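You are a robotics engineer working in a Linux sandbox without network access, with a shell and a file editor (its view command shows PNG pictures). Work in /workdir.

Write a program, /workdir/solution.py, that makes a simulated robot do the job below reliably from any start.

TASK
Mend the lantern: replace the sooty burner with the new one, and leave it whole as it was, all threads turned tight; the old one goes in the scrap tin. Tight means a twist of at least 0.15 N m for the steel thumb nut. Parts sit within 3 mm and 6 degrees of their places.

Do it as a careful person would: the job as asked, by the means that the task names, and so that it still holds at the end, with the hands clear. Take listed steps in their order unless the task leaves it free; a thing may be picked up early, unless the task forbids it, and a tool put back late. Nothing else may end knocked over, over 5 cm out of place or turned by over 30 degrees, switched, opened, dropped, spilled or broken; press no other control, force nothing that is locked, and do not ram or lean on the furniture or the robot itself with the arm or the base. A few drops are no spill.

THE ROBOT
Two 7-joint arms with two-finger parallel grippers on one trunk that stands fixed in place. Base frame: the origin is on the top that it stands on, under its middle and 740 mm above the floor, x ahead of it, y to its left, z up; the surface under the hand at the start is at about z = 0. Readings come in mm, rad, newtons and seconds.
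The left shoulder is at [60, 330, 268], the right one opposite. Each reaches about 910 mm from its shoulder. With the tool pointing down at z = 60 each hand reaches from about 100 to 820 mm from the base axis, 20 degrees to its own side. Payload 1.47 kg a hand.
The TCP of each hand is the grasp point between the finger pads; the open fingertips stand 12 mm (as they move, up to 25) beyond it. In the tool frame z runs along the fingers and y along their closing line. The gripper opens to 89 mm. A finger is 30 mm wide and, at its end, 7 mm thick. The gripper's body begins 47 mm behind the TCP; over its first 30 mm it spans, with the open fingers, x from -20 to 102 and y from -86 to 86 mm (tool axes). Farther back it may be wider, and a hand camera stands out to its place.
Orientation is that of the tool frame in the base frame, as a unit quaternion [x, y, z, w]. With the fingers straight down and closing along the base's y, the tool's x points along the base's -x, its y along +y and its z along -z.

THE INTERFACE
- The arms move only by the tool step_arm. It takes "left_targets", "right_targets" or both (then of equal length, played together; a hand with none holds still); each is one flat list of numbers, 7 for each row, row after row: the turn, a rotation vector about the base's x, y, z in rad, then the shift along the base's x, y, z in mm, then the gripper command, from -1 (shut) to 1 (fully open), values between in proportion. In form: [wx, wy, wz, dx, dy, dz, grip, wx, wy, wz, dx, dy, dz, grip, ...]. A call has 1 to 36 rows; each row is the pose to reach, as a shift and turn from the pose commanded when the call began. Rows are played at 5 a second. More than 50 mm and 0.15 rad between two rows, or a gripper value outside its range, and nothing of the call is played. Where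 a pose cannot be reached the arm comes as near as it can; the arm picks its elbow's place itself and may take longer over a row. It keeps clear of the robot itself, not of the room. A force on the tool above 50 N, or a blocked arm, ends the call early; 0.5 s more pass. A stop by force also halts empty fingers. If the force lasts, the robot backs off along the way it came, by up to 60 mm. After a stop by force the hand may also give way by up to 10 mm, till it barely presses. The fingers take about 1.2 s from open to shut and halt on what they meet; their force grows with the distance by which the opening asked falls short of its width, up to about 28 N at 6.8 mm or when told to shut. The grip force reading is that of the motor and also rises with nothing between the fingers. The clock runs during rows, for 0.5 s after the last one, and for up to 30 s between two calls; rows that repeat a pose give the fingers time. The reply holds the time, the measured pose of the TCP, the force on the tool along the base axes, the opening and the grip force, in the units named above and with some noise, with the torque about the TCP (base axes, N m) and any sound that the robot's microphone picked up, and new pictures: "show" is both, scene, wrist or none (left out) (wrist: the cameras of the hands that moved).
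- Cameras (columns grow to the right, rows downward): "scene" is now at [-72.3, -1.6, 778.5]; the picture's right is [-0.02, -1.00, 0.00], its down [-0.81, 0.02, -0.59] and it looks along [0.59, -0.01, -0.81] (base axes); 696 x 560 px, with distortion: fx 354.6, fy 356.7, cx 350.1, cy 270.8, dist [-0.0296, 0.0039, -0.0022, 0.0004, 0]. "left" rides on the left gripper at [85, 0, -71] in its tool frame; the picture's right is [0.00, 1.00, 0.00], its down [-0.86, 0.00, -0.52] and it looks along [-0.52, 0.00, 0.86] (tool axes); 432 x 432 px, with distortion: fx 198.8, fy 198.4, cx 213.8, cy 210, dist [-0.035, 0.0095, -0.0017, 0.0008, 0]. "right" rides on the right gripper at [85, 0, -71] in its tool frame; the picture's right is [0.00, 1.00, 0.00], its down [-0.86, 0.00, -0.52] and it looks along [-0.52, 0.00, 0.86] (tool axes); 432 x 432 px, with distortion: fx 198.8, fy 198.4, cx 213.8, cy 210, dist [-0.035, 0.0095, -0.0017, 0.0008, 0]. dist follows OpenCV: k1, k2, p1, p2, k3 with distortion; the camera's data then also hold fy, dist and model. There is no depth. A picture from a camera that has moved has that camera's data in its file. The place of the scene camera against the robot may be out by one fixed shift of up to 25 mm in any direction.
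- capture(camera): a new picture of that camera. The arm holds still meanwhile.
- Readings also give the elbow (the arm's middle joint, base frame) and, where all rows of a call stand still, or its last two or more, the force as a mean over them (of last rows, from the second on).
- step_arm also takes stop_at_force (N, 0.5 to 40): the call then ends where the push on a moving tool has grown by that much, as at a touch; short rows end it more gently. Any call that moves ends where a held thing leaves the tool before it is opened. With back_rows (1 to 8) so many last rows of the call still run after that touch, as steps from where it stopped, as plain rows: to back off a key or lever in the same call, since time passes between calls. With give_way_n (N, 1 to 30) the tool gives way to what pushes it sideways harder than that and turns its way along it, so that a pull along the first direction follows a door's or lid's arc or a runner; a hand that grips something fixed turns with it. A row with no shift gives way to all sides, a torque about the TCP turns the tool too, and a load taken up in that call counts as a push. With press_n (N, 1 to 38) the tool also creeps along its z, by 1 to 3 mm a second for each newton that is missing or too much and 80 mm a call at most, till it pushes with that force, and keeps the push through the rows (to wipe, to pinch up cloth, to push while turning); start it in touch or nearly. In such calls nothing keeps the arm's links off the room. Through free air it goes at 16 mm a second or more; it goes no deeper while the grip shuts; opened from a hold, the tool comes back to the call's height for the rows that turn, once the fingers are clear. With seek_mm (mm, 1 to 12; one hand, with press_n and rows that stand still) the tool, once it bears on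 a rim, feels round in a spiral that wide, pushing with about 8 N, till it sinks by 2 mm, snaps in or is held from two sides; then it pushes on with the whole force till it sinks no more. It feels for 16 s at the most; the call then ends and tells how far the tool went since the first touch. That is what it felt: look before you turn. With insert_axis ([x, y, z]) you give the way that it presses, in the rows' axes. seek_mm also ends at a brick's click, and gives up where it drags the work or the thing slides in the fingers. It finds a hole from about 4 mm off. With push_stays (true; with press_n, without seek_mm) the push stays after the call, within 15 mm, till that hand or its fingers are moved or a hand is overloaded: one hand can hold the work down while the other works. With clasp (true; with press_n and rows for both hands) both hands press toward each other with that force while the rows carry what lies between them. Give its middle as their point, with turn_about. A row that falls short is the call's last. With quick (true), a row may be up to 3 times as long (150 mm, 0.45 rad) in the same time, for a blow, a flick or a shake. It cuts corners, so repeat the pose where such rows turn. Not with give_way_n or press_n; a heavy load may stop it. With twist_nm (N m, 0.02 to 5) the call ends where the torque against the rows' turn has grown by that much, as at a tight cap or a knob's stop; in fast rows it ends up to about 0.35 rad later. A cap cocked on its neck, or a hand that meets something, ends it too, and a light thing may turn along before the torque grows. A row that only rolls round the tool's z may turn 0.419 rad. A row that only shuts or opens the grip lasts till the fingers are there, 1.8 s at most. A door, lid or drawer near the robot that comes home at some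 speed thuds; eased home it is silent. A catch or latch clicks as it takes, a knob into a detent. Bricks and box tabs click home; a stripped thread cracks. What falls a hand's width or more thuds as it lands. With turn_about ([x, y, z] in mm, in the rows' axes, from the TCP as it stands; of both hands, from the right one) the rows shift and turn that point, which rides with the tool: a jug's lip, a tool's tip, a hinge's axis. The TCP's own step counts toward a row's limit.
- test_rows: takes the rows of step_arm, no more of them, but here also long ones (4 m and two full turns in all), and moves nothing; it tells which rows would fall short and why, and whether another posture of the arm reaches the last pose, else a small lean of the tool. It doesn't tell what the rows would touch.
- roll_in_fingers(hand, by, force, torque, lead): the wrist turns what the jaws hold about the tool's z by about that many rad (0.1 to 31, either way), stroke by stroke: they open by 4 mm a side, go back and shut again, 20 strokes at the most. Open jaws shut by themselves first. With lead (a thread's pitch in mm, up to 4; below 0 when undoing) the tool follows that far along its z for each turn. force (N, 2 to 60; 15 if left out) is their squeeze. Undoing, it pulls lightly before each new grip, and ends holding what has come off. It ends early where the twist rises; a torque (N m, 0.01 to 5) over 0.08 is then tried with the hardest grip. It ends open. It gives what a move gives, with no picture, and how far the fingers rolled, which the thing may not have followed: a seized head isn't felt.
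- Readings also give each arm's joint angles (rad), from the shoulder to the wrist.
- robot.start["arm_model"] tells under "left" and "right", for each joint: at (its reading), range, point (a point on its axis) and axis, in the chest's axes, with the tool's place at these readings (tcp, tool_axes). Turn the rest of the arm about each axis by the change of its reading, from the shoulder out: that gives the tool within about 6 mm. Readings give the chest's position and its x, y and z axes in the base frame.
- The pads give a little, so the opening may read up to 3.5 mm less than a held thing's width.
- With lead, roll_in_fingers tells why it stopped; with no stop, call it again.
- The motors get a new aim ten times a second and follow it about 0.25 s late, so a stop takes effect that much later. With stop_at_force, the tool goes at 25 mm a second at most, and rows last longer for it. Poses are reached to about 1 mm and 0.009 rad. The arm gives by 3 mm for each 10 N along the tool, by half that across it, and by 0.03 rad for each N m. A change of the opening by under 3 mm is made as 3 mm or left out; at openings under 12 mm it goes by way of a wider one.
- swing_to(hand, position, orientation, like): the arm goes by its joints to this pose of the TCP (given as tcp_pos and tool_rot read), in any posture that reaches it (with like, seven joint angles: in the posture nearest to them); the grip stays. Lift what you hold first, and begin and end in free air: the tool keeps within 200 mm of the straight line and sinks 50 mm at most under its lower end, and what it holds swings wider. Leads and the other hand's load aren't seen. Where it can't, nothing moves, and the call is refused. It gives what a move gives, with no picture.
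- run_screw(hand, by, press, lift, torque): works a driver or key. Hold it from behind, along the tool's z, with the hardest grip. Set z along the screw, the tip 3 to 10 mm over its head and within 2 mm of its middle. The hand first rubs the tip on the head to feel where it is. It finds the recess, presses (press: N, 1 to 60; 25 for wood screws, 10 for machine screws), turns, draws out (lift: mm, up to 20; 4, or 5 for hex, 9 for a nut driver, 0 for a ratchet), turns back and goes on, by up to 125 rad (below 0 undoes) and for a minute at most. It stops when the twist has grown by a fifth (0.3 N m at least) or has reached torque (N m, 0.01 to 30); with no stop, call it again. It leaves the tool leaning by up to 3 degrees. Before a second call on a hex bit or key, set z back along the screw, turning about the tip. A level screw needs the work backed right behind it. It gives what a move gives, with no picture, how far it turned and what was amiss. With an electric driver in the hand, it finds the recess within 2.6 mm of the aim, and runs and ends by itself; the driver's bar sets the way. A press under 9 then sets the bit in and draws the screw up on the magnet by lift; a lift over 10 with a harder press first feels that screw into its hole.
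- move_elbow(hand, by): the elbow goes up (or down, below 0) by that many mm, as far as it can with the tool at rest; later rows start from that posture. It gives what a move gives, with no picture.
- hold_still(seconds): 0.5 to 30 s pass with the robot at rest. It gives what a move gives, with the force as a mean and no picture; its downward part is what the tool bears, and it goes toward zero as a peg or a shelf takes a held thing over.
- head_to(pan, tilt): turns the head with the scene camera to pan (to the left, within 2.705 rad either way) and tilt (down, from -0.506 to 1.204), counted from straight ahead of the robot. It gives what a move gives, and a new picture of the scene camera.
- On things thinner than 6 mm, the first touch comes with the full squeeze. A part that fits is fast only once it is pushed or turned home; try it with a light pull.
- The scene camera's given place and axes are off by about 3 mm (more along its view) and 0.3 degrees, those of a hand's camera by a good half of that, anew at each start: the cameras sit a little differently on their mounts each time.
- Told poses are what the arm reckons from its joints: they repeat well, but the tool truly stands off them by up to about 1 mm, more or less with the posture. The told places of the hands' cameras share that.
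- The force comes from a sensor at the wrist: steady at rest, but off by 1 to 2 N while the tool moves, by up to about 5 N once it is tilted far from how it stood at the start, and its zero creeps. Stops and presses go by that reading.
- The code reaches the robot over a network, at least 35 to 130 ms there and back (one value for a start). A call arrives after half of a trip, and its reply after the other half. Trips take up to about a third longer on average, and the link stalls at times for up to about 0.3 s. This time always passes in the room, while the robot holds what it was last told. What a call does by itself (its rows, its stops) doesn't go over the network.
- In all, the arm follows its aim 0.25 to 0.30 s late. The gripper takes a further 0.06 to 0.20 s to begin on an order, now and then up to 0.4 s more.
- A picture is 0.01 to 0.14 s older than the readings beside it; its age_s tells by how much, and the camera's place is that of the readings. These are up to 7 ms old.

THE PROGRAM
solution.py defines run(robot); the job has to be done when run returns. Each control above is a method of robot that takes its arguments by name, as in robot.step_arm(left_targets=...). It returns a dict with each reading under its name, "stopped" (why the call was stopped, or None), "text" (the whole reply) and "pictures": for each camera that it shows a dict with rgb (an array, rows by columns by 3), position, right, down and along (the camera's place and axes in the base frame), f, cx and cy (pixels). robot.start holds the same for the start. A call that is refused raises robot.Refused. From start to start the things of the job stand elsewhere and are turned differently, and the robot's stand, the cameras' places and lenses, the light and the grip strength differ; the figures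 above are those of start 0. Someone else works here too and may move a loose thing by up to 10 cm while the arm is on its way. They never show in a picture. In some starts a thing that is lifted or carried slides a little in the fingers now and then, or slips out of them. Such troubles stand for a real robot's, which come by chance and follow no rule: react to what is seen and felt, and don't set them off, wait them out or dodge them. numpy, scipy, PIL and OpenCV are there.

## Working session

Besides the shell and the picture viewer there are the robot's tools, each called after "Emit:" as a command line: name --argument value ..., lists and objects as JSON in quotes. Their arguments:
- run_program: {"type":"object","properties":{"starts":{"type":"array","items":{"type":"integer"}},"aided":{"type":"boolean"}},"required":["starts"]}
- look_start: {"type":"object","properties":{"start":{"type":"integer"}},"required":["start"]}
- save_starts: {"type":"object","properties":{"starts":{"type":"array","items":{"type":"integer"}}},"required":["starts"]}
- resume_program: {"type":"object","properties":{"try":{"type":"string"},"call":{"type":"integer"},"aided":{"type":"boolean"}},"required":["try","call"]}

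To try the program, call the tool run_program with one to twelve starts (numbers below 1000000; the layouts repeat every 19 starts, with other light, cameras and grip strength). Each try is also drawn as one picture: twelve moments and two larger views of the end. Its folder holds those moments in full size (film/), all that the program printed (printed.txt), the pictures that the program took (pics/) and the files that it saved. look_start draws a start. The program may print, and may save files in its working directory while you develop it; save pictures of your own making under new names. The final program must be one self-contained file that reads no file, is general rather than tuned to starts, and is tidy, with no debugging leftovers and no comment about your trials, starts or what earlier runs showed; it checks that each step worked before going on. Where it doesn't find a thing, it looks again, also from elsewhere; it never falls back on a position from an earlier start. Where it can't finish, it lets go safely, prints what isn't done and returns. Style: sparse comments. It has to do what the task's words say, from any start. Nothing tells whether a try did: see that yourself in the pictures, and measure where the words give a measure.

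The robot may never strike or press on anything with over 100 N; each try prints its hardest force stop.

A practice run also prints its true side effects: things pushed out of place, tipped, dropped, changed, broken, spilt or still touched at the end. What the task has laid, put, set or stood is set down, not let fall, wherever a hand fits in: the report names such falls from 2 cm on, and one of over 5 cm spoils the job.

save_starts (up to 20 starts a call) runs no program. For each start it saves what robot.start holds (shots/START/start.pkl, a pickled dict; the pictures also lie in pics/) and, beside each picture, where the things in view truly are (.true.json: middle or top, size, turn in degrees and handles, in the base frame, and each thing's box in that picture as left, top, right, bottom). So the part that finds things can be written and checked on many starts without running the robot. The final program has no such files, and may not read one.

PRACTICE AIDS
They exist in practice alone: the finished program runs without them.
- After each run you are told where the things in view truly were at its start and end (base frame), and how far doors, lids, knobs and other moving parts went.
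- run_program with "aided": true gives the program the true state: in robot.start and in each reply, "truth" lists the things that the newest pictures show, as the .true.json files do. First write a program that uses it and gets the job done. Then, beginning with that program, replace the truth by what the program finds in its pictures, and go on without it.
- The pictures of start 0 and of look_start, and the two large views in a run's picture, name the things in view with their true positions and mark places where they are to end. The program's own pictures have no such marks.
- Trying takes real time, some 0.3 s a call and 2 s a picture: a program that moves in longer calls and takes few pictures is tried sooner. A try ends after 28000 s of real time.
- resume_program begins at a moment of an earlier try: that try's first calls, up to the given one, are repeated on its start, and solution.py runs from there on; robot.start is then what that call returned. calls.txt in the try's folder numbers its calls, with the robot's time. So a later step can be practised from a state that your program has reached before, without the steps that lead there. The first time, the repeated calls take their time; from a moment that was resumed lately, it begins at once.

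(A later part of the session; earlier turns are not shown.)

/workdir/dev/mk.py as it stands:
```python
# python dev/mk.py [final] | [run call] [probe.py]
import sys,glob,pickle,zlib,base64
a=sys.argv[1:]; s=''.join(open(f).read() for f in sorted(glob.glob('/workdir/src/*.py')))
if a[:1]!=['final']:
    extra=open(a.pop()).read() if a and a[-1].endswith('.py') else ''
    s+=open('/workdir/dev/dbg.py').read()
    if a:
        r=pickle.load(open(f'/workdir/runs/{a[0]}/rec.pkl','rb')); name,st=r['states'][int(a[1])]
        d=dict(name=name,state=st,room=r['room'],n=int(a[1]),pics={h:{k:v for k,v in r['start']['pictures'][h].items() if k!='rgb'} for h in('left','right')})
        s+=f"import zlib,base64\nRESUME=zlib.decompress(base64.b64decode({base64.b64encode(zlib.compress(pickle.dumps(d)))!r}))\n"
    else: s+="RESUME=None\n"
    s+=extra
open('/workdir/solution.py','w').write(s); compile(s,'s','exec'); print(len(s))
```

```bash
cd /workdir && cat src/20_sight.py src/55_eyes.py
```

```text
# ---------------------------------------------------------------- fitting shapes to pictures

FAR = 1e4


class Mount:
    """How a camera truly sits against its told place: a shift and a turn in its own axes."""

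    def __init__(self, shift, turn):
        self.error = np.zeros(6)
        self.certainty = np.diag([shift ** -2.0] * 3 + [turn ** -2.0] * 3)


class View:
    """A picture with its camera. `screens` are (solids, pose) pairs that may hide other things."""

    def __init__(self, picture, mount, screens=()):
        self.rgb = np.asarray(picture["rgb"], np.float32)
        self.tones = np.log(self.rgb + 40) @ TONES
        self.told = np.eye(4)
        self.told[:3] = np.array([picture[key] for key in ("right", "down", "along", "position")]).T
        self.focal = np.array([picture["f"], picture.get("fy", picture["f"])])
        self.centre = np.array([picture["cx"], picture["cy"]])
        self.dist = picture.get("dist", (0, 0, 0, 0, 0))
        self.mount, self.screens = mount, list(screens)
        self.range = np.full(self.rgb.shape[:2], FAR, np.float32)       # how far each pixel sees past the robot

    @property
    def camera(self):
        return self.told @ pose(self.mount.error[:3], self.mount.error[3:])

    def pixels(self, local):
        depth = np.maximum(local[..., 2], 1e-3)
        x, y = np.clip(local[..., 0] / depth, -3, 3), np.clip(local[..., 1] / depth, -3, 3)
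        k1, k2, p1, p2, k3 = self.dist
        r2 = np.minimum(x * x + y * y, 3)
        k = 1 + r2 * (k1 + r2 * (k2 + r2 * k3))
        bent = np.stack([x * k + 2 * p1 * x * y + p2 * (r2 + 2 * x * x),
                         y * k + p1 * (r2 + 2 * y * y) + 2 * p2 * x * y], -1)
        return bent * self.focal + self.centre

    def project(self, points):
        return self.pixels(apply(inverse(self.camera), points))

    def paint(self, mask, points, value=0.0):
        local = apply(inverse(self.camera), points)
        local = local[local[:, 2] > 0.25 * norm(local)]
        if len(local) > 2:
            cv2.fillConvexPoly(mask, cv2.convexHull(self.pixels(local).round().astype(np.int32)), value)

    def blank(self, robot_balls):
        """Leave out the parts of the picture that show the robot."""
        distances = norm(robot_balls[:, :3] - self.camera[:3, 3]) - robot_balls[:, 3]
        for k in np.argsort(-distances):
            self.paint(self.range, robot_balls[k, :3] + (1.2 * robot_balls[k, 3] + 4) * SPHERE, float(distances[k]))

    def behind(self, screens):
        view = copy(self)
        view.screens = self.screens + screens
        return view

    @property
    def clear(self):
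        mask = (self.range == FAR).astype(np.float32)
        for solids, T in self.screens:
            for solid in solids:
                self.paint(mask, apply(T, solid.points))
        return mask


SPHERE = np.array([(*(np.cos(rise) * c), np.sin(rise)) for rise in np.arange(-75, 76, 25) * DEG for c in circle(14)])
# From red, green and blue to brightness, warmth and greenness.
TONES = np.array([[1 / 3, 1, -1], [1 / 3, 0, 2], [1 / 3, -1, -1]], np.float32)


def sample(image, pixels):
    flat = pixels.reshape(-1, 2).astype(np.float32)
    grid = np.resize(flat, (len(flat) // 1024 + 1, 1024, 2))
    values = cv2.remap(image, grid, None, cv2.INTER_LINEAR)
    return values.reshape(-1, *image.shape[2:])[:len(flat)].reshape(pixels.shape[:-1] + image.shape[2:])


def hidden(solids, eye, points):
    """Which points lie behind one of the solids, seen from eye."""
    covered = np.zeros(len(points), bool)
    for solid in solids:
        if solid.planes is None:
            continue
        rate = (points - eye) @ solid.planes[:, :3].T + 1e-9
        cross = -(solid.planes[:, :3] @ eye + solid.planes[:, 3] + 0.25) / rate
        enter = np.where(rate < 0, cross, 0).max(1)
        leave = np.where(rate > 0, cross, 1).min(1)
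        covered |= np.maximum(enter, 0) < np.minimum(leave, 1)
    return covered


class Outline:
    """Points on the visible outlines of a shape, in its own frame, with their normals in the picture."""

    def __init__(self, shape, T, view, spacing=2.5):
        to_camera = inverse(view.camera) @ T
        rows, looks = [np.zeros((0, 6))], []
        for solid in shape:
            local = apply(to_camera, solid.points)
            if solid.look is None or local[:, 2].min() < 5:
                continue
            order = cv2.convexHull((1e3 * local[:, :2] / local[:, 2:]).astype(np.float32), returnPoints=False)[:, 0]
            order = np.append(order, order[0])
            corners = solid.points[order]
            run = np.append(0, np.cumsum(norm(np.diff(view.pixels(local[order]), axis=0)) + 1e-6))
            stops = np.arange(spacing / 2, run[-1], spacing)
            side = np.searchsorted(run, stops) - 1
            along = corners[side + 1] - corners[side]
            points = corners[side] + along * ((stops - run[side]) / np.diff(run)[side])[:, None]
            way = view.pixels(apply(to_camera, points + 0.01 * along)) - view.pixels(apply(to_camera, points))
            way /= norm(way)[:, None] + 1e-12
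            rows.append(np.c_[points, way[:, 1], -way[:, 0], np.full(len(points), solid.weight)])
            looks += [solid.look] * len(points)
        rows = np.vstack(rows)
        eye, world = view.camera[:3, 3], apply(T, rows[:, :3])
        own_eye, looks = apply(inverse(T), eye), np.array(looks, str)
        beyond = np.where(np.isin(looks, ("dark", "glass")), 3.0, 1.0)[:, None]
        keep = ~hidden(shape, own_eye, own_eye + beyond * (rows[:, :3] - own_eye))
        self.whole = rows[keep, 5].sum()
        for solids, S in view.screens:
            keep &= ~hidden(solids, apply(inverse(S), eye), apply(inverse(S), world))
        pixels = view.project(world)
        for reach in (-3, 3):
            keep &= sample(view.range, (pixels + reach * rows[:, 3:5]).round()) > norm(world - eye)
        self.view, self.looks = view, looks[keep]
        self.points, self.normals, self.weights = rows[keep, :3], rows[keep, 3:5], rows[keep, 5]

    def strength(self, step, bend):
        """How well changes of tone across the outline (step: outward slope) suit each point's look."""
        light, warm, green = np.moveaxis(step, -1, 0)
        anything = np.sqrt(light ** 2 + warm ** 2 + green ** 2)
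        kinds = {"blue": np.maximum(warm, 0) + 0.25 * abs(light),
                 "pale": 1.5 * np.maximum(warm, 0),
                 "glass": 4 * np.maximum(warm, 0),
                 "brass": 0.6 * np.maximum(-warm - green, 0) + 0.5 * abs(light),
                 "hole": np.maximum(light, 0),
                 "dark": np.maximum(light, 0),
                 "line": 4 * np.maximum(-bend[..., 0], 0)}
        for look, value in kinds.items():
            anything = np.where(self.looks == look, value, anything)
        return anything

    def match(self, poses, blur):
        """Mean edge strength under the outline for each of many poses."""
        tones = cv2.GaussianBlur(self.view.tones, (0, 0), blur)
        to_camera = inverse(self.view.camera) @ poses
        pixels = self.view.pixels(self.points @ to_camera[:, :3, :3].transpose(0, 2, 1) + to_camera[:, None, :3, 3])
        reach = self.normals * (0.6 + blur)
        inner, middle, outer = (sample(tones, pixels + k * reach) for k in (-1, 0, 1))
        strength = self.strength(outer - inner, outer + inner - 2 * middle)
        return strength / (strength + 0.15) @ self.weights

    def offsets(self, T, reach):
        """How far the nearest clear edge lies from each point, in pixels, and how clear it is."""
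        steps = np.arange(-reach - 2, reach + 2.1, 0.5)
        pixels = self.view.project(apply(T, self.points)) + steps[:, None, None] * self.normals
        along = self.normals[:, ::-1] * (1, -1)
        colours = sum(sample(self.view.rgb, pixels + k * along) for k in (-1, 0, 1)) / 3 + 40
        tones = (colours / colours.mean(0) - 1) @ TONES
        strength = self.strength(2 * gaussian_filter1d(tones, 1.4, 0, 1, mode="nearest"),
                                 4 * gaussian_filter1d(tones, 1.9, 0, 2, mode="nearest"))
        peaks = strength[1:-1] * ((strength[1:-1] >= strength[2:]) & (strength[1:-1] > strength[:-2]))
        best = np.argmax(np.sqrt(peaks) * np.exp(-0.7 * (steps[1:-1, None] / reach) ** 2), 0)
        index = np.arange(len(best))
        before, top, after = (strength[best + k, index] for k in (0, 1, 2))
        fine = np.clip(0.25 * (after - before) / (2 * top - before - after + 1e-9), -0.25, 0.25)
        top = peaks[best, index]
        return steps[best + 1] + fine, top ** 2 / (top ** 2 + 0.04 ** 2)


def search(shape, T, views, span, step, yaws=(0.0,)):
    """The best of the poses on a level grid about T."""
    shifts = np.arange(-span, span + step / 2, step)
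    best, best_score = T, -1.0
    for yaw in yaws:
        middle = spun(T, yaw)
        poses = np.repeat(middle[None], len(shifts) ** 2, 0)
        poses[:, :2, 3] += list(product(shifts, shifts))
        score, weight = np.zeros(len(poses)), 5.0
        for view in views:
            blur = max(0.5, 0.45 * step * view.focal[0] / gap(view.camera, T))
            outline = Outline(shape, middle, view, 2.5 + blur)
            if len(outline.points):
                score += outline.match(poses, blur)
                weight += outline.weights.sum()
        if score.max() / weight > best_score:
            best, best_score = poses[score.argmax()], score.max() / weight
    return best, best_score


def refine(shape, T, views, freedom=(50, 50, 0, 0, 0, 1), reaches=(4, 3, 2, 1.5, 1.5), calibrate=False):
    """Draw the outline onto the pictures' edges. Returns the pose and the share of it that is met.

    freedom: how far the pose may be off, as shifts along and turns about its own axes.
    calibrate: the views are of one camera, whose mount is fitted too.
    """
    mount = views[0].mount
    prior = np.zeros((13, 13))
    prior[:6, :6] = np.diag((np.array(freedom, float) + 1e-6) ** -2)
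    prior[6:12, 6:12] = mount.certainty if calibrate else 1e12 * np.eye(6)
    prior[12, 12] = 0.3 ** -2
    total, quality = np.zeros(13), 0.0
    for reach in reaches:
        normal, pull, met, seen, whole = prior.copy(), -prior @ total, 0.0, 0.0, 0.0
        for view in views:
            outline = Outline(shape, T, view)
            whole += outline.whole
            if len(outline.points) < 4:
                continue
            offset, clear = outline.offsets(T, reach)
            offset -= total[12]
            to_camera = inverse(view.camera) @ T
            local = apply(to_camera, outline.points)
            slope = ((view.pixels(local[:, None] + 0.01 * np.eye(3)) - view.pixels(local)[:, None])
                     * outline.normals[:, None]).sum(-1) / 0.01
            own = slope @ to_camera[:3, :3]
            rows = np.c_[own, np.cross(outline.points, own), -slope, -np.cross(local, slope), np.ones(len(own))]
            weight = outline.weights * clear / (1 + (offset / (0.4 * reach)) ** 2) / 1.5 ** 2
            normal += rows.T @ (rows * weight[:, None])
            pull += rows.T @ (weight * offset)
            met += outline.weights @ (clear * (abs(offset) < 1.2))
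            seen += outline.weights.sum()
        change = np.linalg.solve(normal, pull)
        total += change
        T = T @ pose(change[:3], change[3:6])
        if calibrate:
            mount.error = mount.error + change[6:12]
        quality = met / max(seen, 0.35 * whole, 1e-6)
    if calibrate:
        mount.certainty = inverse(inverse(normal)[6:12, 6:12])
    return T, quality


# ---------------------------------------------------------------- looking

class Eyes:
    PANS = (2.2, 1.1, 0.0, -1.1, -2.2)

    def __init__(self, robot, arms, table):
        self.robot, self.arms, self.table = robot, arms, table
        self.head, self.head_shift = Mount(5, 0.005), np.zeros(3)

    def head_views(self, pans=PANS):
        views = [View(self.robot.head_to(pan=pan, tilt=0.95)["pictures"]["scene"], self.head) for pan in pans]
        for view in views:
            view.told[:3, 3] += self.head_shift
            view.blank(np.vstack([TRUNK[:-3], *[arm.balls for arm in self.arms.values()]]))
        return views

    def hand_view(self, arm, reply=None):
        view = View((reply or self.robot.capture(camera=arm.side))["pictures"][arm.side], arm.mount)
        view.screens = [(fingers(arm.width), view.told @ inverse(CAMERA))]
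        view.blank(np.vstack([TRUNK, arm.balls[:sum(BALL_LINK < 6)], self.arms[OTHER[arm.side]].balls]))
        return view

    def start_view(self, arm):
        """The first picture of a hand's camera, whose mount is fitted to the fingers in it."""
        bare = View(self.robot.start["pictures"][arm.side], arm.mount)
        if refine(OPEN_FINGERS, bare.told @ inverse(CAMERA), [bare], [0] * 6, (7, 5, 3, 2, 1.5, 1.5), True)[1] < 0.6:
            arm.mount = Mount(1.5, 0.003)
        return self.hand_view(arm, self.robot.start)

    def calibrate_hand(self, views):
        """Fit the turn of a hand's camera to views of the lantern from several sides."""
        lantern = self.table.lantern
        shape, views = self.shape_of(lantern, firm=True), self.among(lantern, views)
        self.settle(lantern, refine(shape, lantern.place, views, calibrate=True)[0])

    def calibrate_head(self, views):
        """Shift the head's views so that they show the lantern where a hand's camera found it."""
        lantern, rows, misses = self.table.lantern, [0.4 * np.eye(3)], [np.zeros(3)]
        shape = self.shape_of(lantern)
        for view in views:
            outline = Outline(shape, lantern.place, view)
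            if outline.weights.sum() > 0.7 * outline.whole + 5:
                ray = (lantern.place - view.camera)[:3, 3]
                rows.append(np.c_[np.eye(2), -ray[:2] / ray[2]])
                misses.append((lantern.place - search(shape, lantern.place, [view], 44, 2)[0])[:2, 3])
        shift = np.linalg.lstsq(np.vstack(rows), np.concatenate(misses), rcond=None)[0]
        self.head_shift += shift
        for view in views:
            view.told[:3, 3] += shift

    def shape_of(self, thing, firm=False):
        """The lantern comes with its parts. These have play, so in its firm shape they only hide it."""
        if thing is not self.table.lantern:
            return thing.shape
        bare = not (self.table.old.seated or self.table.new.seated)
        return BASE + COLLAR * bare + [solid.looking(None) if firm or part.shape is GLOBE else solid
                                       for part in self.table.seated
                                       for solid in placed(part.shape, inverse(thing.place) @ part.place)]

    def others(self, thing):
        own = self.table.assembly if thing is self.table.lantern else [thing]
        return [other for other in self.table.things if other not in own and not other.lost]

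    def among(self, thing, views):
        screens = [(other.shape, other.place) for other in self.others(thing)]
        return [view.behind(screens) for view in views]

    @staticmethod
    def is_good(thing, quality):
        return quality > (0.42 if thing.toppled or thing.colour in ("glass", "soot") else 0.5)

    def settle(self, thing, place):
        thing.lost, thing.toppled = False, tilt_of(place) > 15 * DEG
        if thing is self.table.lantern:
            self.table.set_lantern(place)
        # The hood looks the same from both sides: of its two poses, the one nearer to the last is taken.
        if thing is self.table.hood and place[:3, 0] @ thing.place[:3, 0] < 0:
            place = place @ standing(0, 0, 0, np.pi)
        thing.place = place

    def fit(self, thing, place, views):
        shift, turn = (1, 0.02) if thing.seated else (50, 0.04)
        level = pose(place[:3, 3])
        shape = placed(self.shape_of(thing, firm=True), inverse(level) @ place)
        found, quality = refine(shape, level, views, (shift, shift, 0, 0, 0, turn * (thing.toppled or not thing.round)))
        return found @ inverse(level) @ place, quality

    def confirm(self, thing, views):
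        """Fit the thing close to where it is thought to be; if it isn't there, it counts as lost."""
        place, views = thing.place, self.among(thing, views)
        if not thing.seated:
            plain = not thing.round and not any(arm.load for arm in self.arms.values())
            yaws = np.arange(-15, 16, 3) * DEG if plain else (0,)
            place = search(self.shape_of(thing), place, views, 7.5, 1.5, yaws)[0]
        place, quality = self.fit(thing, place, views)
        if self.is_good(thing, quality):
            self.settle(thing, place)
        elif not thing.seated:
            thing.miss(touched=False)
            self.find(thing, views, thing.place[:2, 3])
            raise Trouble(f"the {thing.name} is not where it was")

    def patches(self, thing, views, near, span):
        """Likely points for the thing, by its colour, outside what other things cover."""
        screens = [other.wrapped(5) for other in self.others(thing)]
        plan = Plan([view.behind(screens) for view in views], np.clip(thing.bulk[:, 2].mean(), 8, 20), near)
        where = norm(GRID - near) < span
        if self.table.room:
            where &= (self.table.room.margin > 0) & (self.table.room.free > 0)
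        nearness = 0.4 + 0.6 / (1 + (norm(GRID - thing.place[:2, 3]) / 200) ** 2) if thing.toppled else 1
        return plan.patches(thing.colour, thing.radius, where * nearness)

    def find(self, thing, views, near):
        """Look for the thing standing anywhere around a point."""
        if thing.toppled:
            return False
        shape, fits = self.shape_of(thing), []
        points, views = self.patches(thing, views, near, 260), self.among(thing, views)
        for point in points:
            place = search(shape, standing(*point, 0, yaw_of(thing.place)), views, 30, 2)[0]
            if not thing.round:
                place = search(shape, place, views, 9, 3, np.arange(0, 360, 6) * DEG)[0]
                place = search(shape, place, views, 3, 1.5, np.arange(-6, 7, 2) * DEG)[0]
            place, quality = self.fit(thing, place, views)
            outlines = [Outline(shape, place, view) for view in views]
            fits.append((place, quality * max(outline.weights.sum() / (outline.whole + 1e-6) for outline in outlines)))
        place, quality = max(fits, key=lambda fit: fit[1], default=(None, 0))
        if self.is_good(thing, quality):
            self.settle(thing, self.facing(place, views) if thing is self.table.lantern else place)
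        return not thing.lost

    def find_fallen(self, thing, views, near, in_tin=False):
        """Tell from close views which way up the thing lies: the way whose outline explains the most edges."""
        views, step, fits = self.among(thing, views), thing.radius / 12 + 0.5, []
        span = max(8 * step, (60 - thing.radius) * in_tin)
        taken = np.vstack([NO_BALLS, *[part.balls_at(part.place)[0] for part in self.others(thing) if part.rests]])
        for tilt, spin in thing.rests:
            rest = pose(turn=(tilt * DEG, 0, 0)) @ standing(0, 0, 0, spin * DEG) @ pose(-thing.bulk[0, :3])
            rest, plain = thing.grounded(rest), thing.round and tilt % 180 == 0
            shape, rocking = placed(thing.shape, rest), 0.04 * bool(tilt)
            for yaws in [(0,)] if plain else np.arange(0, 360, 7.5).reshape(4, -1) * DEG:
                place = search(shape, standing(*near, TIN_FLOOR * in_tin), views, span, step, yaws)[0]
                place, quality = refine(shape, place, views, (9, 9, 10 * rocking, rocking, rocking, 0.2 * (not plain)))
                seen = sum(Outline(shape, place, view).weights.sum() for view in views)
                quality *= apart(thing.balls_at(place @ rest), taken).min() > -0.8 * thing.radius
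                fits.append(((quality - 0.3) * seen, quality, place @ rest))
        _, quality, place = max(fits, key=lambda fit: fit[0])
        if self.is_good(thing, quality - 0.08 * (thing.misses_at(place) + in_tin)):
            self.settle(thing, place)
        return not thing.lost

    def find_seated(self, thing, views):
        """Look whether a dropped part has fallen into its seat, or onto the rim of it."""
        seat = raised(self.table.lantern.place @ thing.seat, THREAD * (thing.shape is NUT))
        views, yaws = self.among(thing, views), (0,) if thing.round else np.arange(0, 360, 4) * DEG
        places = [search(thing.shape, raised(seat, rise), views, span, 1.5, yaws)[0]
                  for rise, span in ((0, 1.5), (thing.depth, thing.radius / 5))]
        place, quality = max((self.fit(thing, place, views) for place in places), key=lambda fit: fit[1])
        thing.seated = self.is_good(thing, quality + 0.05 - 0.2 * thing.misses_at(place))
        if thing.seated:
            self.settle(thing, place)
        return thing.seated

    def facing(self, place, views):
        """Of the lantern's two poses half a turn apart, the one with the brass filler cap where it is seen."""
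        shape, tally = self.shape_of(self.table.lantern), 0.0
        tops = np.array([(x, side * y, 42.5) for side in (-1, 1) for x in (-3, 3) for y in (42, 48)])
        for view in views:
            pixels = view.project(apply(place, tops))
            shown = sample(view.clear, pixels) * ~hidden(shape, apply(inverse(place), view.camera[:3, 3]), tops)
            tally -= (shown * sample(view.tones, pixels)[:, 1]) @ np.sign(tops[:, 1])
        return place if tally > 0 else spun(place, np.pi)

    def check_grip(self, arm, view):
        """See how the load sits in the fingers, in which it may have slid."""
        thing, pinch = arm.load, arm.tool @ pose((0, 0, 19))
        held = inverse(pinch) @ thing.place
        shape, spin = placed(thing.shape, held), 0 if thing.round else 0.08
        found, quality = refine(shape, pinch, [view], (1.5, 0.5, 0, 0, 0, spin), (5, 4, 3, 2, 1.5))
        slid, slid_quality = refine(shape, pinch, [view], (0.5, 0.5, 4, 0, 0.05, spin), (8, 6, 4, 3, 2, 1.5))
        if (pinch - slid)[2, 3] > 1.5 and slid_quality > quality - 0.02 or slid_quality > quality + 0.1:
            found, quality = slid, slid_quality
        if self.is_good(thing, quality):
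            thing.place = found @ held
            arm.grip = inverse(thing.place) @ arm.tool
```

```bash
cd /workdir && tail -3 /tmp/f1.txt | cut -c1-300; python dev/mk.py && rm -rf /tmp/src_037 && cp -r src /tmp/src_037
```

```text
    calls 446 swings 49 pics 47 t 740 cpu 38 [-1.  3. -1.]
15 fir:r sec:l hoo:r glo:r soo:r new:r glo:r hoo:r fir:r sec:l The lantern is mended.
    calls 428 swings 58 pics 46 t 712 cpu 17 [ -2.   4. -12.]
110231
```

Emit:
run_program --starts '[392,393,394,395,396,397,398,401,403,406,407,410]'

```text
start 392: the program ran to its end; ended at 1084 s after 587 calls; force stops 0; side effects: none; picture: runs/037_start392/film.png
truly, at the start (base frame, mm): lantern base middle [291.0, 74.0, 84.0], turned -139.0 degrees; new burner middle [140.0, 188.0, 21.0], turned -114.0 degrees; lantern globe middle [291.0, 74.0, 100.0], turned -139.0 degrees; lantern hood middle [291.0, 74.0, 178.0], turned -139.0 degrees; steel thumb nut middle [330.0, 108.0, 163.0], turned -139.0 degrees; steel thumb nut middle [252.0, 40.0, 163.0], turned -139.0 degrees; sooty burner middle [287.0, 79.0, 57.0], turned -139.0 degrees; lan scrap top [95.0, -116.0, 4.0], turned -170.0 degrees; lantern leaflet middle [599.0, 292.0, 133.0], turned -145.0 degrees
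truly, at the end (base frame, mm): lantern base middle [292.0, 75.0, 84.0], turned -138.0 degrees; new burner middle [288.0, 79.0, 57.0], turned -138.0 degrees; lantern globe middle [291.0, 75.0, 100.0], turned -138.0 degrees; lantern hood middle [292.0, 75.0, 178.0], turned -138.0 degrees; steel thumb nut middle [331.0, 109.0, 163.0], turned -129.0 degrees; steel thumb nut middle [253.0, 40.0, 163.0], turned 8.0 degrees; sooty burner middle [94.0, -115.0, 25.0], turned -125.0 degrees; lan scrap top [95.0, -116.0, 4.0], turned -170.0 degrees; lantern leaflet middle [599.0, 292.0, 133.0], turned -145.0 degrees
[587] The lantern is mended.

start 393: the program ran to its end; ended at 1057 s after 564 calls; force stops 0; side effects: none; picture: runs/037_start393/film.png
truly, at the start (base frame, mm): lantern base middle [110.0, 185.0, 84.0], turned -88.0 degrees; new burner middle [199.0, 44.0, 21.0], turned -164.0 degrees; lantern globe middle [110.0, 185.0, 100.0], turned -88.0 degrees; lantern hood middle [110.0, 185.0, 178.0], turned -88.0 degrees; steel thumb nut middle [109.0, 237.0, 163.0], turned -88.0 degrees; steel thumb nut middle [112.0, 133.0, 163.0], turned -88.0 degrees; sooty burner middle [104.0, 184.0, 57.0], turned -88.0 degrees; lan scrap top [377.0, -139.0, 4.0], turned -53.0 degrees; lantern leaflet middle [467.0, 521.0, 133.0], turned -80.0 degrees; scrap tin middle [377.0, -139.0, 14.0], turned -53.0 degrees
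truly, at the end (base frame, mm): lantern base middle [112.0, 186.0, 84.0], turned -87.0 degrees; new burner middle [106.0, 186.0, 57.0], turned -87.0 degrees; lantern globe middle [112.0, 188.0, 100.0], turned -87.0 degrees; lantern hood middle [111.0, 187.0, 178.0], turned -87.0 degrees; steel thumb nut middle [109.0, 238.0, 163.0], turned -31.0 degrees; steel thumb nut middle [114.0, 134.0, 163.0], turned -77.0 degrees; sooty burner middle [377.0, -137.0, 25.0], turned -144.0 degrees; lan scrap top [377.0, -139.0, 4.0], turned -53.0 degrees; lantern leaflet middle [467.0, 521.0, 133.0], turned -80.0 degrees; scrap tin middle [377.0, -139.0, 14.0], turned -53.0 degrees
[564] The lantern is mended.

start 394: the program ran to its end; ended at 985 s after 543 calls; force stops 0; side effects: none; picture: runs/037_start394/film.png
truly, at the start (base frame, mm): lantern base middle [600.0, -11.0, 84.0], turned -166.0 degrees; new burner middle [401.0, 50.0, 21.0], turned 64.0 degrees; lantern globe middle [600.0, -11.0, 100.0], turned -166.0 degrees; lantern hood middle [600.0, -11.0, 178.0], turned -166.0 degrees; steel thumb nut middle [650.0, 2.0, 163.0], turned -166.0 degrees; steel thumb nut middle [550.0, -24.0, 163.0], turned -166.0 degrees; sooty burner middle [599.0, -5.0, 57.0], turned -166.0 degrees; lan scrap top [392.0, -108.0, 4.0], turned -177.0 degrees; scrap tin middle [392.0, -108.0, 14.0], turned -177.0 degrees
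truly, at the end (base frame, mm): lantern base middle [601.0, -10.0, 84.0], turned -166.0 degrees; new burner middle [600.0, -4.0, 57.0], turned -166.0 degrees; lantern globe middle [602.0, -11.0, 100.0], turned -167.0 degrees; lantern hood middle [602.0, -10.0, 178.0], turned -167.0 degrees; steel thumb nut middle [652.0, 3.0, 163.0], turned -157.0 degrees; steel thumb nut middle [551.0, -22.0, 163.0], turned -156.0 degrees; sooty burner middle [392.0, -107.0, 25.0], turned 138.0 degrees; lan scrap top [392.0, -108.0, 4.0], turned -177.0 degrees; scrap tin middle [392.0, -108.0, 14.0], turned -177.0 degrees
[543] The lantern is mended.

start 395: the program ran to its end; ended at 955 s after 522 calls; force stops 0; side effects: none; picture: runs/037_start395/film.png
truly, at the start (base frame, mm): lantern base middle [345.0, -16.0, 84.0], turned 65.0 degrees; new burner middle [100.0, -71.0, 21.0], turned -100.0 degrees; lantern globe middle [345.0, -16.0, 100.0], turned 65.0 degrees; lantern hood middle [345.0, -16.0, 178.0], turned 65.0 degrees; steel thumb nut middle [323.0, -63.0, 163.0], turned 65.0 degrees; steel thumb nut middle [367.0, 32.0, 163.0], turned 65.0 degrees; sooty burner middle [350.0, -18.0, 57.0], turned 65.0 degrees; lan scrap top [160.0, 56.0, 4.0], turned 125.0 degrees; lantern leaflet middle [336.0, -479.0, 133.0], turned 115.0 degrees
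truly, at the end (base frame, mm): lantern base middle [342.0, -15.0, 84.0], turned 62.0 degrees; new burner middle [348.0, -17.0, 57.0], turned 62.0 degrees; lantern globe middle [343.0, -14.0, 100.0], turned 62.0 degrees; lantern hood middle [342.0, -15.0, 178.0], turned 63.0 degrees; steel thumb nut middle [318.0, -61.0, 163.0], turned 75.0 degrees; steel thumb nut middle [367.0, 31.0, 163.0], turned 119.0 degrees; sooty burner middle [161.0, 56.0, 25.0], turned 126.0 degrees; lan scrap top [160.0, 56.0, 4.0], turned 125.0 degrees; lantern leaflet middle [336.0, -479.0, 133.0], turned 115.0 degrees; scrap tin middle [160.0, 56.0, 14.0], turned 125.0 degrees
[196] While trying to take off the second thumb nut: there is no free way for the right arm
[522] The lantern is mended.

start 396: the program ran to its end; ended at 950 s after 507 calls; force stops 0; side effects: none; picture: runs/037_start396/film.png
truly, at the start (base frame, mm): lantern base middle [595.0, 88.0, 84.0], turned 173.0 degrees; new burner middle [389.0, 55.0, 21.0], turned -162.0 degrees; lantern globe middle [595.0, 88.0, 100.0], turned 173.0 degrees; lantern hood middle [595.0, 88.0, 178.0], turned 173.0 degrees; steel thumb nut middle [647.0, 82.0, 163.0], turned 173.0 degrees; steel thumb nut middle [543.0, 94.0, 163.0], turned 173.0 degrees; sooty burner middle [596.0, 94.0, 57.0], turned 173.0 degrees; lan scrap top [359.0, -103.0, 4.0], turned -172.0 degrees; scrap tin middle [359.0, -103.0, 14.0], turned -172.0 degrees
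truly, at the end (base frame, mm): lantern base middle [597.0, 89.0, 84.0], turned 173.0 degrees; new burner middle [598.0, 95.0, 57.0], turned 173.0 degrees; lantern globe middle [598.0, 89.0, 100.0], turned 174.0 degrees; lantern hood middle [598.0, 90.0, 178.0], turned 173.0 degrees; steel thumb nut middle [649.0, 83.0, 163.0], turned -176.0 degrees; steel thumb nut middle [545.0, 95.0, 163.0], turned -85.0 degrees; sooty burner middle [360.0, -102.0, 25.0], turned 97.0 degrees; lan scrap top [359.0, -103.0, 4.0], turned -172.0 degrees; scrap tin middle [359.0, -103.0, 14.0], turned -172.0 degrees
[507] The lantern is mended.

start 397: the program ran to its end; ended at 1003 s after 558 calls; force stops 0; side effects: none; picture: runs/037_start397/film.png
truly, at the start (base frame, mm): lantern base middle [506.0, -82.0, 84.0], turned 179.0 degrees; new burner middle [489.0, 98.0, 21.0], turned -136.0 degrees; lantern globe middle [506.0, -82.0, 100.0], turned 179.0 degrees; lantern hood middle [506.0, -82.0, 178.0], turned 179.0 degrees; steel thumb nut middle [558.0, -83.0, 163.0], turned 179.0 degrees; steel thumb nut middle [454.0, -81.0, 163.0], turned 179.0 degrees; sooty burner middle [506.0, -75.0, 57.0], turned 179.0 degrees; lan scrap top [300.0, 37.0, 4.0], turned -158.0 degrees; scrap tin middle [300.0, 37.0, 14.0], turned -158.0 degrees
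truly, at the end (base frame, mm): lantern base middle [505.0, -82.0, 84.0], turned 178.0 degrees; new burner middle [505.0, -76.0, 57.0], turned 178.0 degrees; lantern globe middle [505.0, -82.0, 100.0], turned 178.0 degrees; lantern hood middle [506.0, -81.0, 178.0], turned 178.0 degrees; steel thumb nut middle [557.0, -84.0, 163.0], turned -169.0 degrees; steel thumb nut middle [453.0, -80.0, 163.0], turned -171.0 degrees; sooty burner middle [300.0, 38.0, 25.0], turned 112.0 degrees; lan scrap top [300.0, 37.0, 4.0], turned -158.0 degrees
[558] The lantern is mended.

start 398: the program ran to its end; ended at 1028 s after 543 calls; force stops 0; side effects: none; picture: runs/037_start398/film.png
truly, at the start (base frame, mm): lantern base middle [234.0, 222.0, 84.0], turned -56.0 degrees; new burner middle [219.0, -9.0, 21.0], turned -150.0 degrees; lantern globe middle [234.0, 222.0, 100.0], turned -56.0 degrees; lantern hood middle [234.0, 222.0, 178.0], turned -56.0 degrees; steel thumb nut middle [205.0, 265.0, 163.0], turned -56.0 degrees; steel thumb nut middle [264.0, 179.0, 163.0], turned -56.0 degrees; sooty burner middle [229.0, 218.0, 57.0], turned -56.0 degrees; lan scrap top [335.0, -222.0, 4.0], turned -101.0 degrees; lantern leaflet middle [561.0, 251.0, 133.0], turned -102.0 degrees; scrap tin middle [335.0, -222.0, 14.0], turned -101.0 degrees
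truly, at the end (base frame, mm): lantern base middle [234.0, 222.0, 84.0], turned -56.0 degrees; new burner middle [228.0, 218.0, 57.0], turned -54.0 degrees; lantern globe middle [233.0, 222.0, 100.0], turned -55.0 degrees; lantern hood middle [233.0, 221.0, 178.0], turned -55.0 degrees; steel thumb nut middle [204.0, 264.0, 163.0], turned 0.0 degrees; steel thumb nut middle [263.0, 179.0, 163.0], turned -44.0 degrees; sooty burner middle [336.0, -223.0, 25.0], turned 78.0 degrees; lan scrap top [335.0, -222.0, 4.0], turned -101.0 degrees; lantern leaflet middle [561.0, 251.0, 133.0], turned -102.0 degrees; scrap tin middle [335.0, -222.0, 14.0], turned -101.0 degrees
[543] The lantern is mended.

start 401: the program ran to its end; ended at 1060 s after 571 calls; force stops 0; side effects: none; picture: runs/037_start401/film.png
truly, at the start (base frame, mm): lantern base middle [684.0, 33.0, 84.0], turned -131.0 degrees; new burner middle [445.0, -33.0, 21.0], turned -134.0 degrees; lantern globe middle [684.0, 33.0, 100.0], turned -131.0 degrees; lantern hood middle [684.0, 33.0, 178.0], turned -131.0 degrees; steel thumb nut middle [718.0, 72.0, 163.0], turned -131.0 degrees; steel thumb nut middle [650.0, -7.0, 163.0], turned -131.0 degrees; sooty burner middle [679.0, 37.0, 57.0], turned -131.0 degrees; lan scrap top [297.0, 103.0, 4.0], turned 149.0 degrees; scrap tin middle [297.0, 103.0, 14.0], turned 149.0 degrees
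truly, at the end (base frame, mm): lantern base middle [686.0, 31.0, 84.0], turned -131.0 degrees; new burner middle [682.0, 35.0, 57.0], turned -133.0 degrees; lantern globe middle [688.0, 31.0, 100.0], turned -130.0 degrees; lantern hood middle [687.0, 32.0, 178.0], turned -131.0 degrees; steel thumb nut middle [721.0, 70.0, 163.0], turned -121.0 degrees; steel thumb nut middle [652.0, -9.0, 163.0], turned -120.0 degrees; sooty burner middle [298.0, 103.0, 25.0], turned 149.0 degrees; lan scrap top [297.0, 103.0, 4.0], turned 149.0 degrees
[571] The lantern is mended.

start 403: the program ran to its end; ended at 978 s after 545 calls; force stops 0; side effects: none; picture: runs/037_start403/film.png
truly, at the start (base frame, mm): lantern base middle [170.0, 116.0, 84.0], turned -90.0 degrees; new burner middle [132.0, -17.0, 21.0], turned -7.0 degrees; lantern globe middle [170.0, 116.0, 100.0], turned -90.0 degrees; lantern hood middle [170.0, 116.0, 178.0], turned -90.0 degrees; steel thumb nut middle [171.0, 168.0, 163.0], turned -90.0 degrees; steel thumb nut middle [170.0, 64.0, 163.0], turned -90.0 degrees; sooty burner middle [164.0, 116.0, 57.0], turned -90.0 degrees; lan scrap top [315.0, -247.0, 4.0], turned -98.0 degrees; lantern leaflet middle [514.0, 283.0, 133.0], turned -97.0 degrees; scrap tin middle [315.0, -247.0, 14.0], turned -98.0 degrees
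truly, at the end (base frame, mm): lantern base middle [170.0, 115.0, 84.0], turned -90.0 degrees; new burner middle [164.0, 115.0, 57.0], turned -89.0 degrees; lantern globe middle [170.0, 115.0, 100.0], turned -90.0 degrees; lantern hood middle [169.0, 116.0, 178.0], turned -91.0 degrees; steel thumb nut middle [170.0, 167.0, 163.0], turned -79.0 degrees; steel thumb nut middle [170.0, 63.0, 163.0], turned -76.0 degrees; sooty burner middle [315.0, -244.0, 25.0], turned -143.0 degrees; lan scrap top [315.0, -247.0, 4.0], turned -98.0 degrees; lantern leaflet middle [514.0, 283.0, 133.0], turned -97.0 degrees; scrap tin middle [315.0, -247.0, 14.0], turned -98.0 degrees
[545] The lantern is mended.

start 406: the program ran to its end; ended at 1290 s after 694 calls; force stops 0; side effects: none; picture: runs/037_start406/film.png
truly, at the start (base frame, mm): lantern base middle [620.0, -7.0, 84.0], turned -158.0 degrees; new burner middle [569.0, 137.0, 21.0], turned 82.0 degrees; lantern globe middle [620.0, -7.0, 100.0], turned -158.0 degrees; lantern hood middle [620.0, -7.0, 178.0], turned -158.0 degrees; steel thumb nut middle [668.0, 13.0, 163.0], turned -158.0 degrees; steel thumb nut middle [572.0, -26.0, 163.0], turned -158.0 degrees; sooty burner middle [617.0, -1.0, 57.0], turned -158.0 degrees; lan scrap top [401.0, 13.0, 4.0], turned 12.0 degrees; scrap tin middle [401.0, 13.0, 14.0], turned 12.0 degrees
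truly, at the end (base frame, mm): lantern base middle [620.0, -5.0, 84.0], turned -158.0 degrees; new burner middle [618.0, 1.0, 57.0], turned -158.0 degrees; lantern globe middle [621.0, -5.0, 100.0], turned -155.0 degrees; lantern hood middle [621.0, -5.0, 178.0], turned -158.0 degrees; steel thumb nut middle [668.0, 14.0, 163.0], turned -145.0 degrees; steel thumb nut middle [571.0, -24.0, 163.0], turned -148.0 degrees; sooty burner middle [403.0, 16.0, 25.0], turned -169.0 degrees; lan scrap top [403.0, 14.0, 4.0], turned 11.0 degrees
[297] While trying to fit the new burner: the new burner slipped out of the fingers
[409] While trying to fit the new burner: the new burner has shifted in the fingers
[694] The lantern is mended.

start 407: the program ran to its end; ended at 1150 s after 596 calls; force stops 0; side effects: none; picture: runs/037_start407/film.png
truly, at the start (base frame, mm): lantern base middle [234.0, 402.0, 84.0], turned -111.0 degrees; new burner middle [222.0, 235.0, 21.0], turned -176.0 degrees; lantern globe middle [234.0, 402.0, 100.0], turned -111.0 degrees; lantern hood middle [234.0, 402.0, 178.0], turned -111.0 degrees; steel thumb nut middle [253.0, 450.0, 163.0], turned -111.0 degrees; steel thumb nut middle [215.0, 354.0, 163.0], turned -111.0 degrees; sooty burner middle [228.0, 404.0, 57.0], turned -111.0 degrees; lan scrap top [34.0, 141.0, 4.0], turned -146.0 degrees; lantern leaflet middle [511.0, 419.0, 133.0], turned -87.0 degrees
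truly, at the end (base frame, mm): lantern base middle [235.0, 401.0, 84.0], turned -112.0 degrees; new burner middle [229.0, 403.0, 57.0], turned -112.0 degrees; lantern globe middle [235.0, 401.0, 100.0], turned -112.0 degrees; lantern hood middle [236.0, 401.0, 178.0], turned -112.0 degrees; steel thumb nut middle [254.0, 449.0, 163.0], turned -101.0 degrees; steel thumb nut middle [215.0, 353.0, 163.0], turned -55.0 degrees; sooty burner middle [35.0, 140.0, 25.0], turned 34.0 degrees; lan scrap top [34.0, 141.0, 4.0], turned -146.0 degrees; lantern leaflet middle [511.0, 419.0, 133.0], turned -87.0 degrees
[596] The lantern is mended.

start 410: the program ran to its end; ended at 1681 s after 1113 calls; force stops 0; side effects: none; picture: runs/037_start410/film.png
truly, at the start (base frame, mm): lantern base middle [194.0, -78.0, 84.0], turned 58.0 degrees; new burner middle [-88.0, -97.0, 21.0], turned -164.0 degrees; lantern globe middle [194.0, -78.0, 100.0], turned 58.0 degrees; lantern hood middle [194.0, -78.0, 178.0], turned 58.0 degrees; steel thumb nut middle [167.0, -122.0, 163.0], turned 58.0 degrees; steel thumb nut middle [222.0, -34.0, 163.0], turned 58.0 degrees; sooty burner middle [200.0, -81.0, 57.0], turned 58.0 degrees; lan scrap top [89.0, 82.0, 4.0], turned 124.0 degrees; scrap tin middle [89.0, 82.0, 14.0], turned 124.0 degrees
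truly, at the end (base frame, mm): lantern base middle [194.0, -77.0, 84.0], turned 59.0 degrees; new burner middle [199.0, -79.0, 57.0], turned 59.0 degrees; lantern globe middle [194.0, -76.0, 100.0], turned 63.0 degrees; lantern hood middle [193.0, -77.0, 178.0], turned 59.0 degrees; steel thumb nut middle [167.0, -121.0, 163.0], turned 69.0 degrees; steel thumb nut middle [221.0, -32.0, 163.0], turned 71.0 degrees; sooty burner middle [88.0, 83.0, 25.0], turned 125.0 degrees; lan scrap top [89.0, 82.0, 4.0], turned 124.0 degrees
[474] While trying to fit the hood: the hood does not go into its seat
[610] While trying to fit the hood: the hood does not go into its seat
[739] While trying to fit the hood: the hood does not go into its seat
[872] While trying to fit the hood: the hood does not go into its seat
[1113] The lantern is mended.
```

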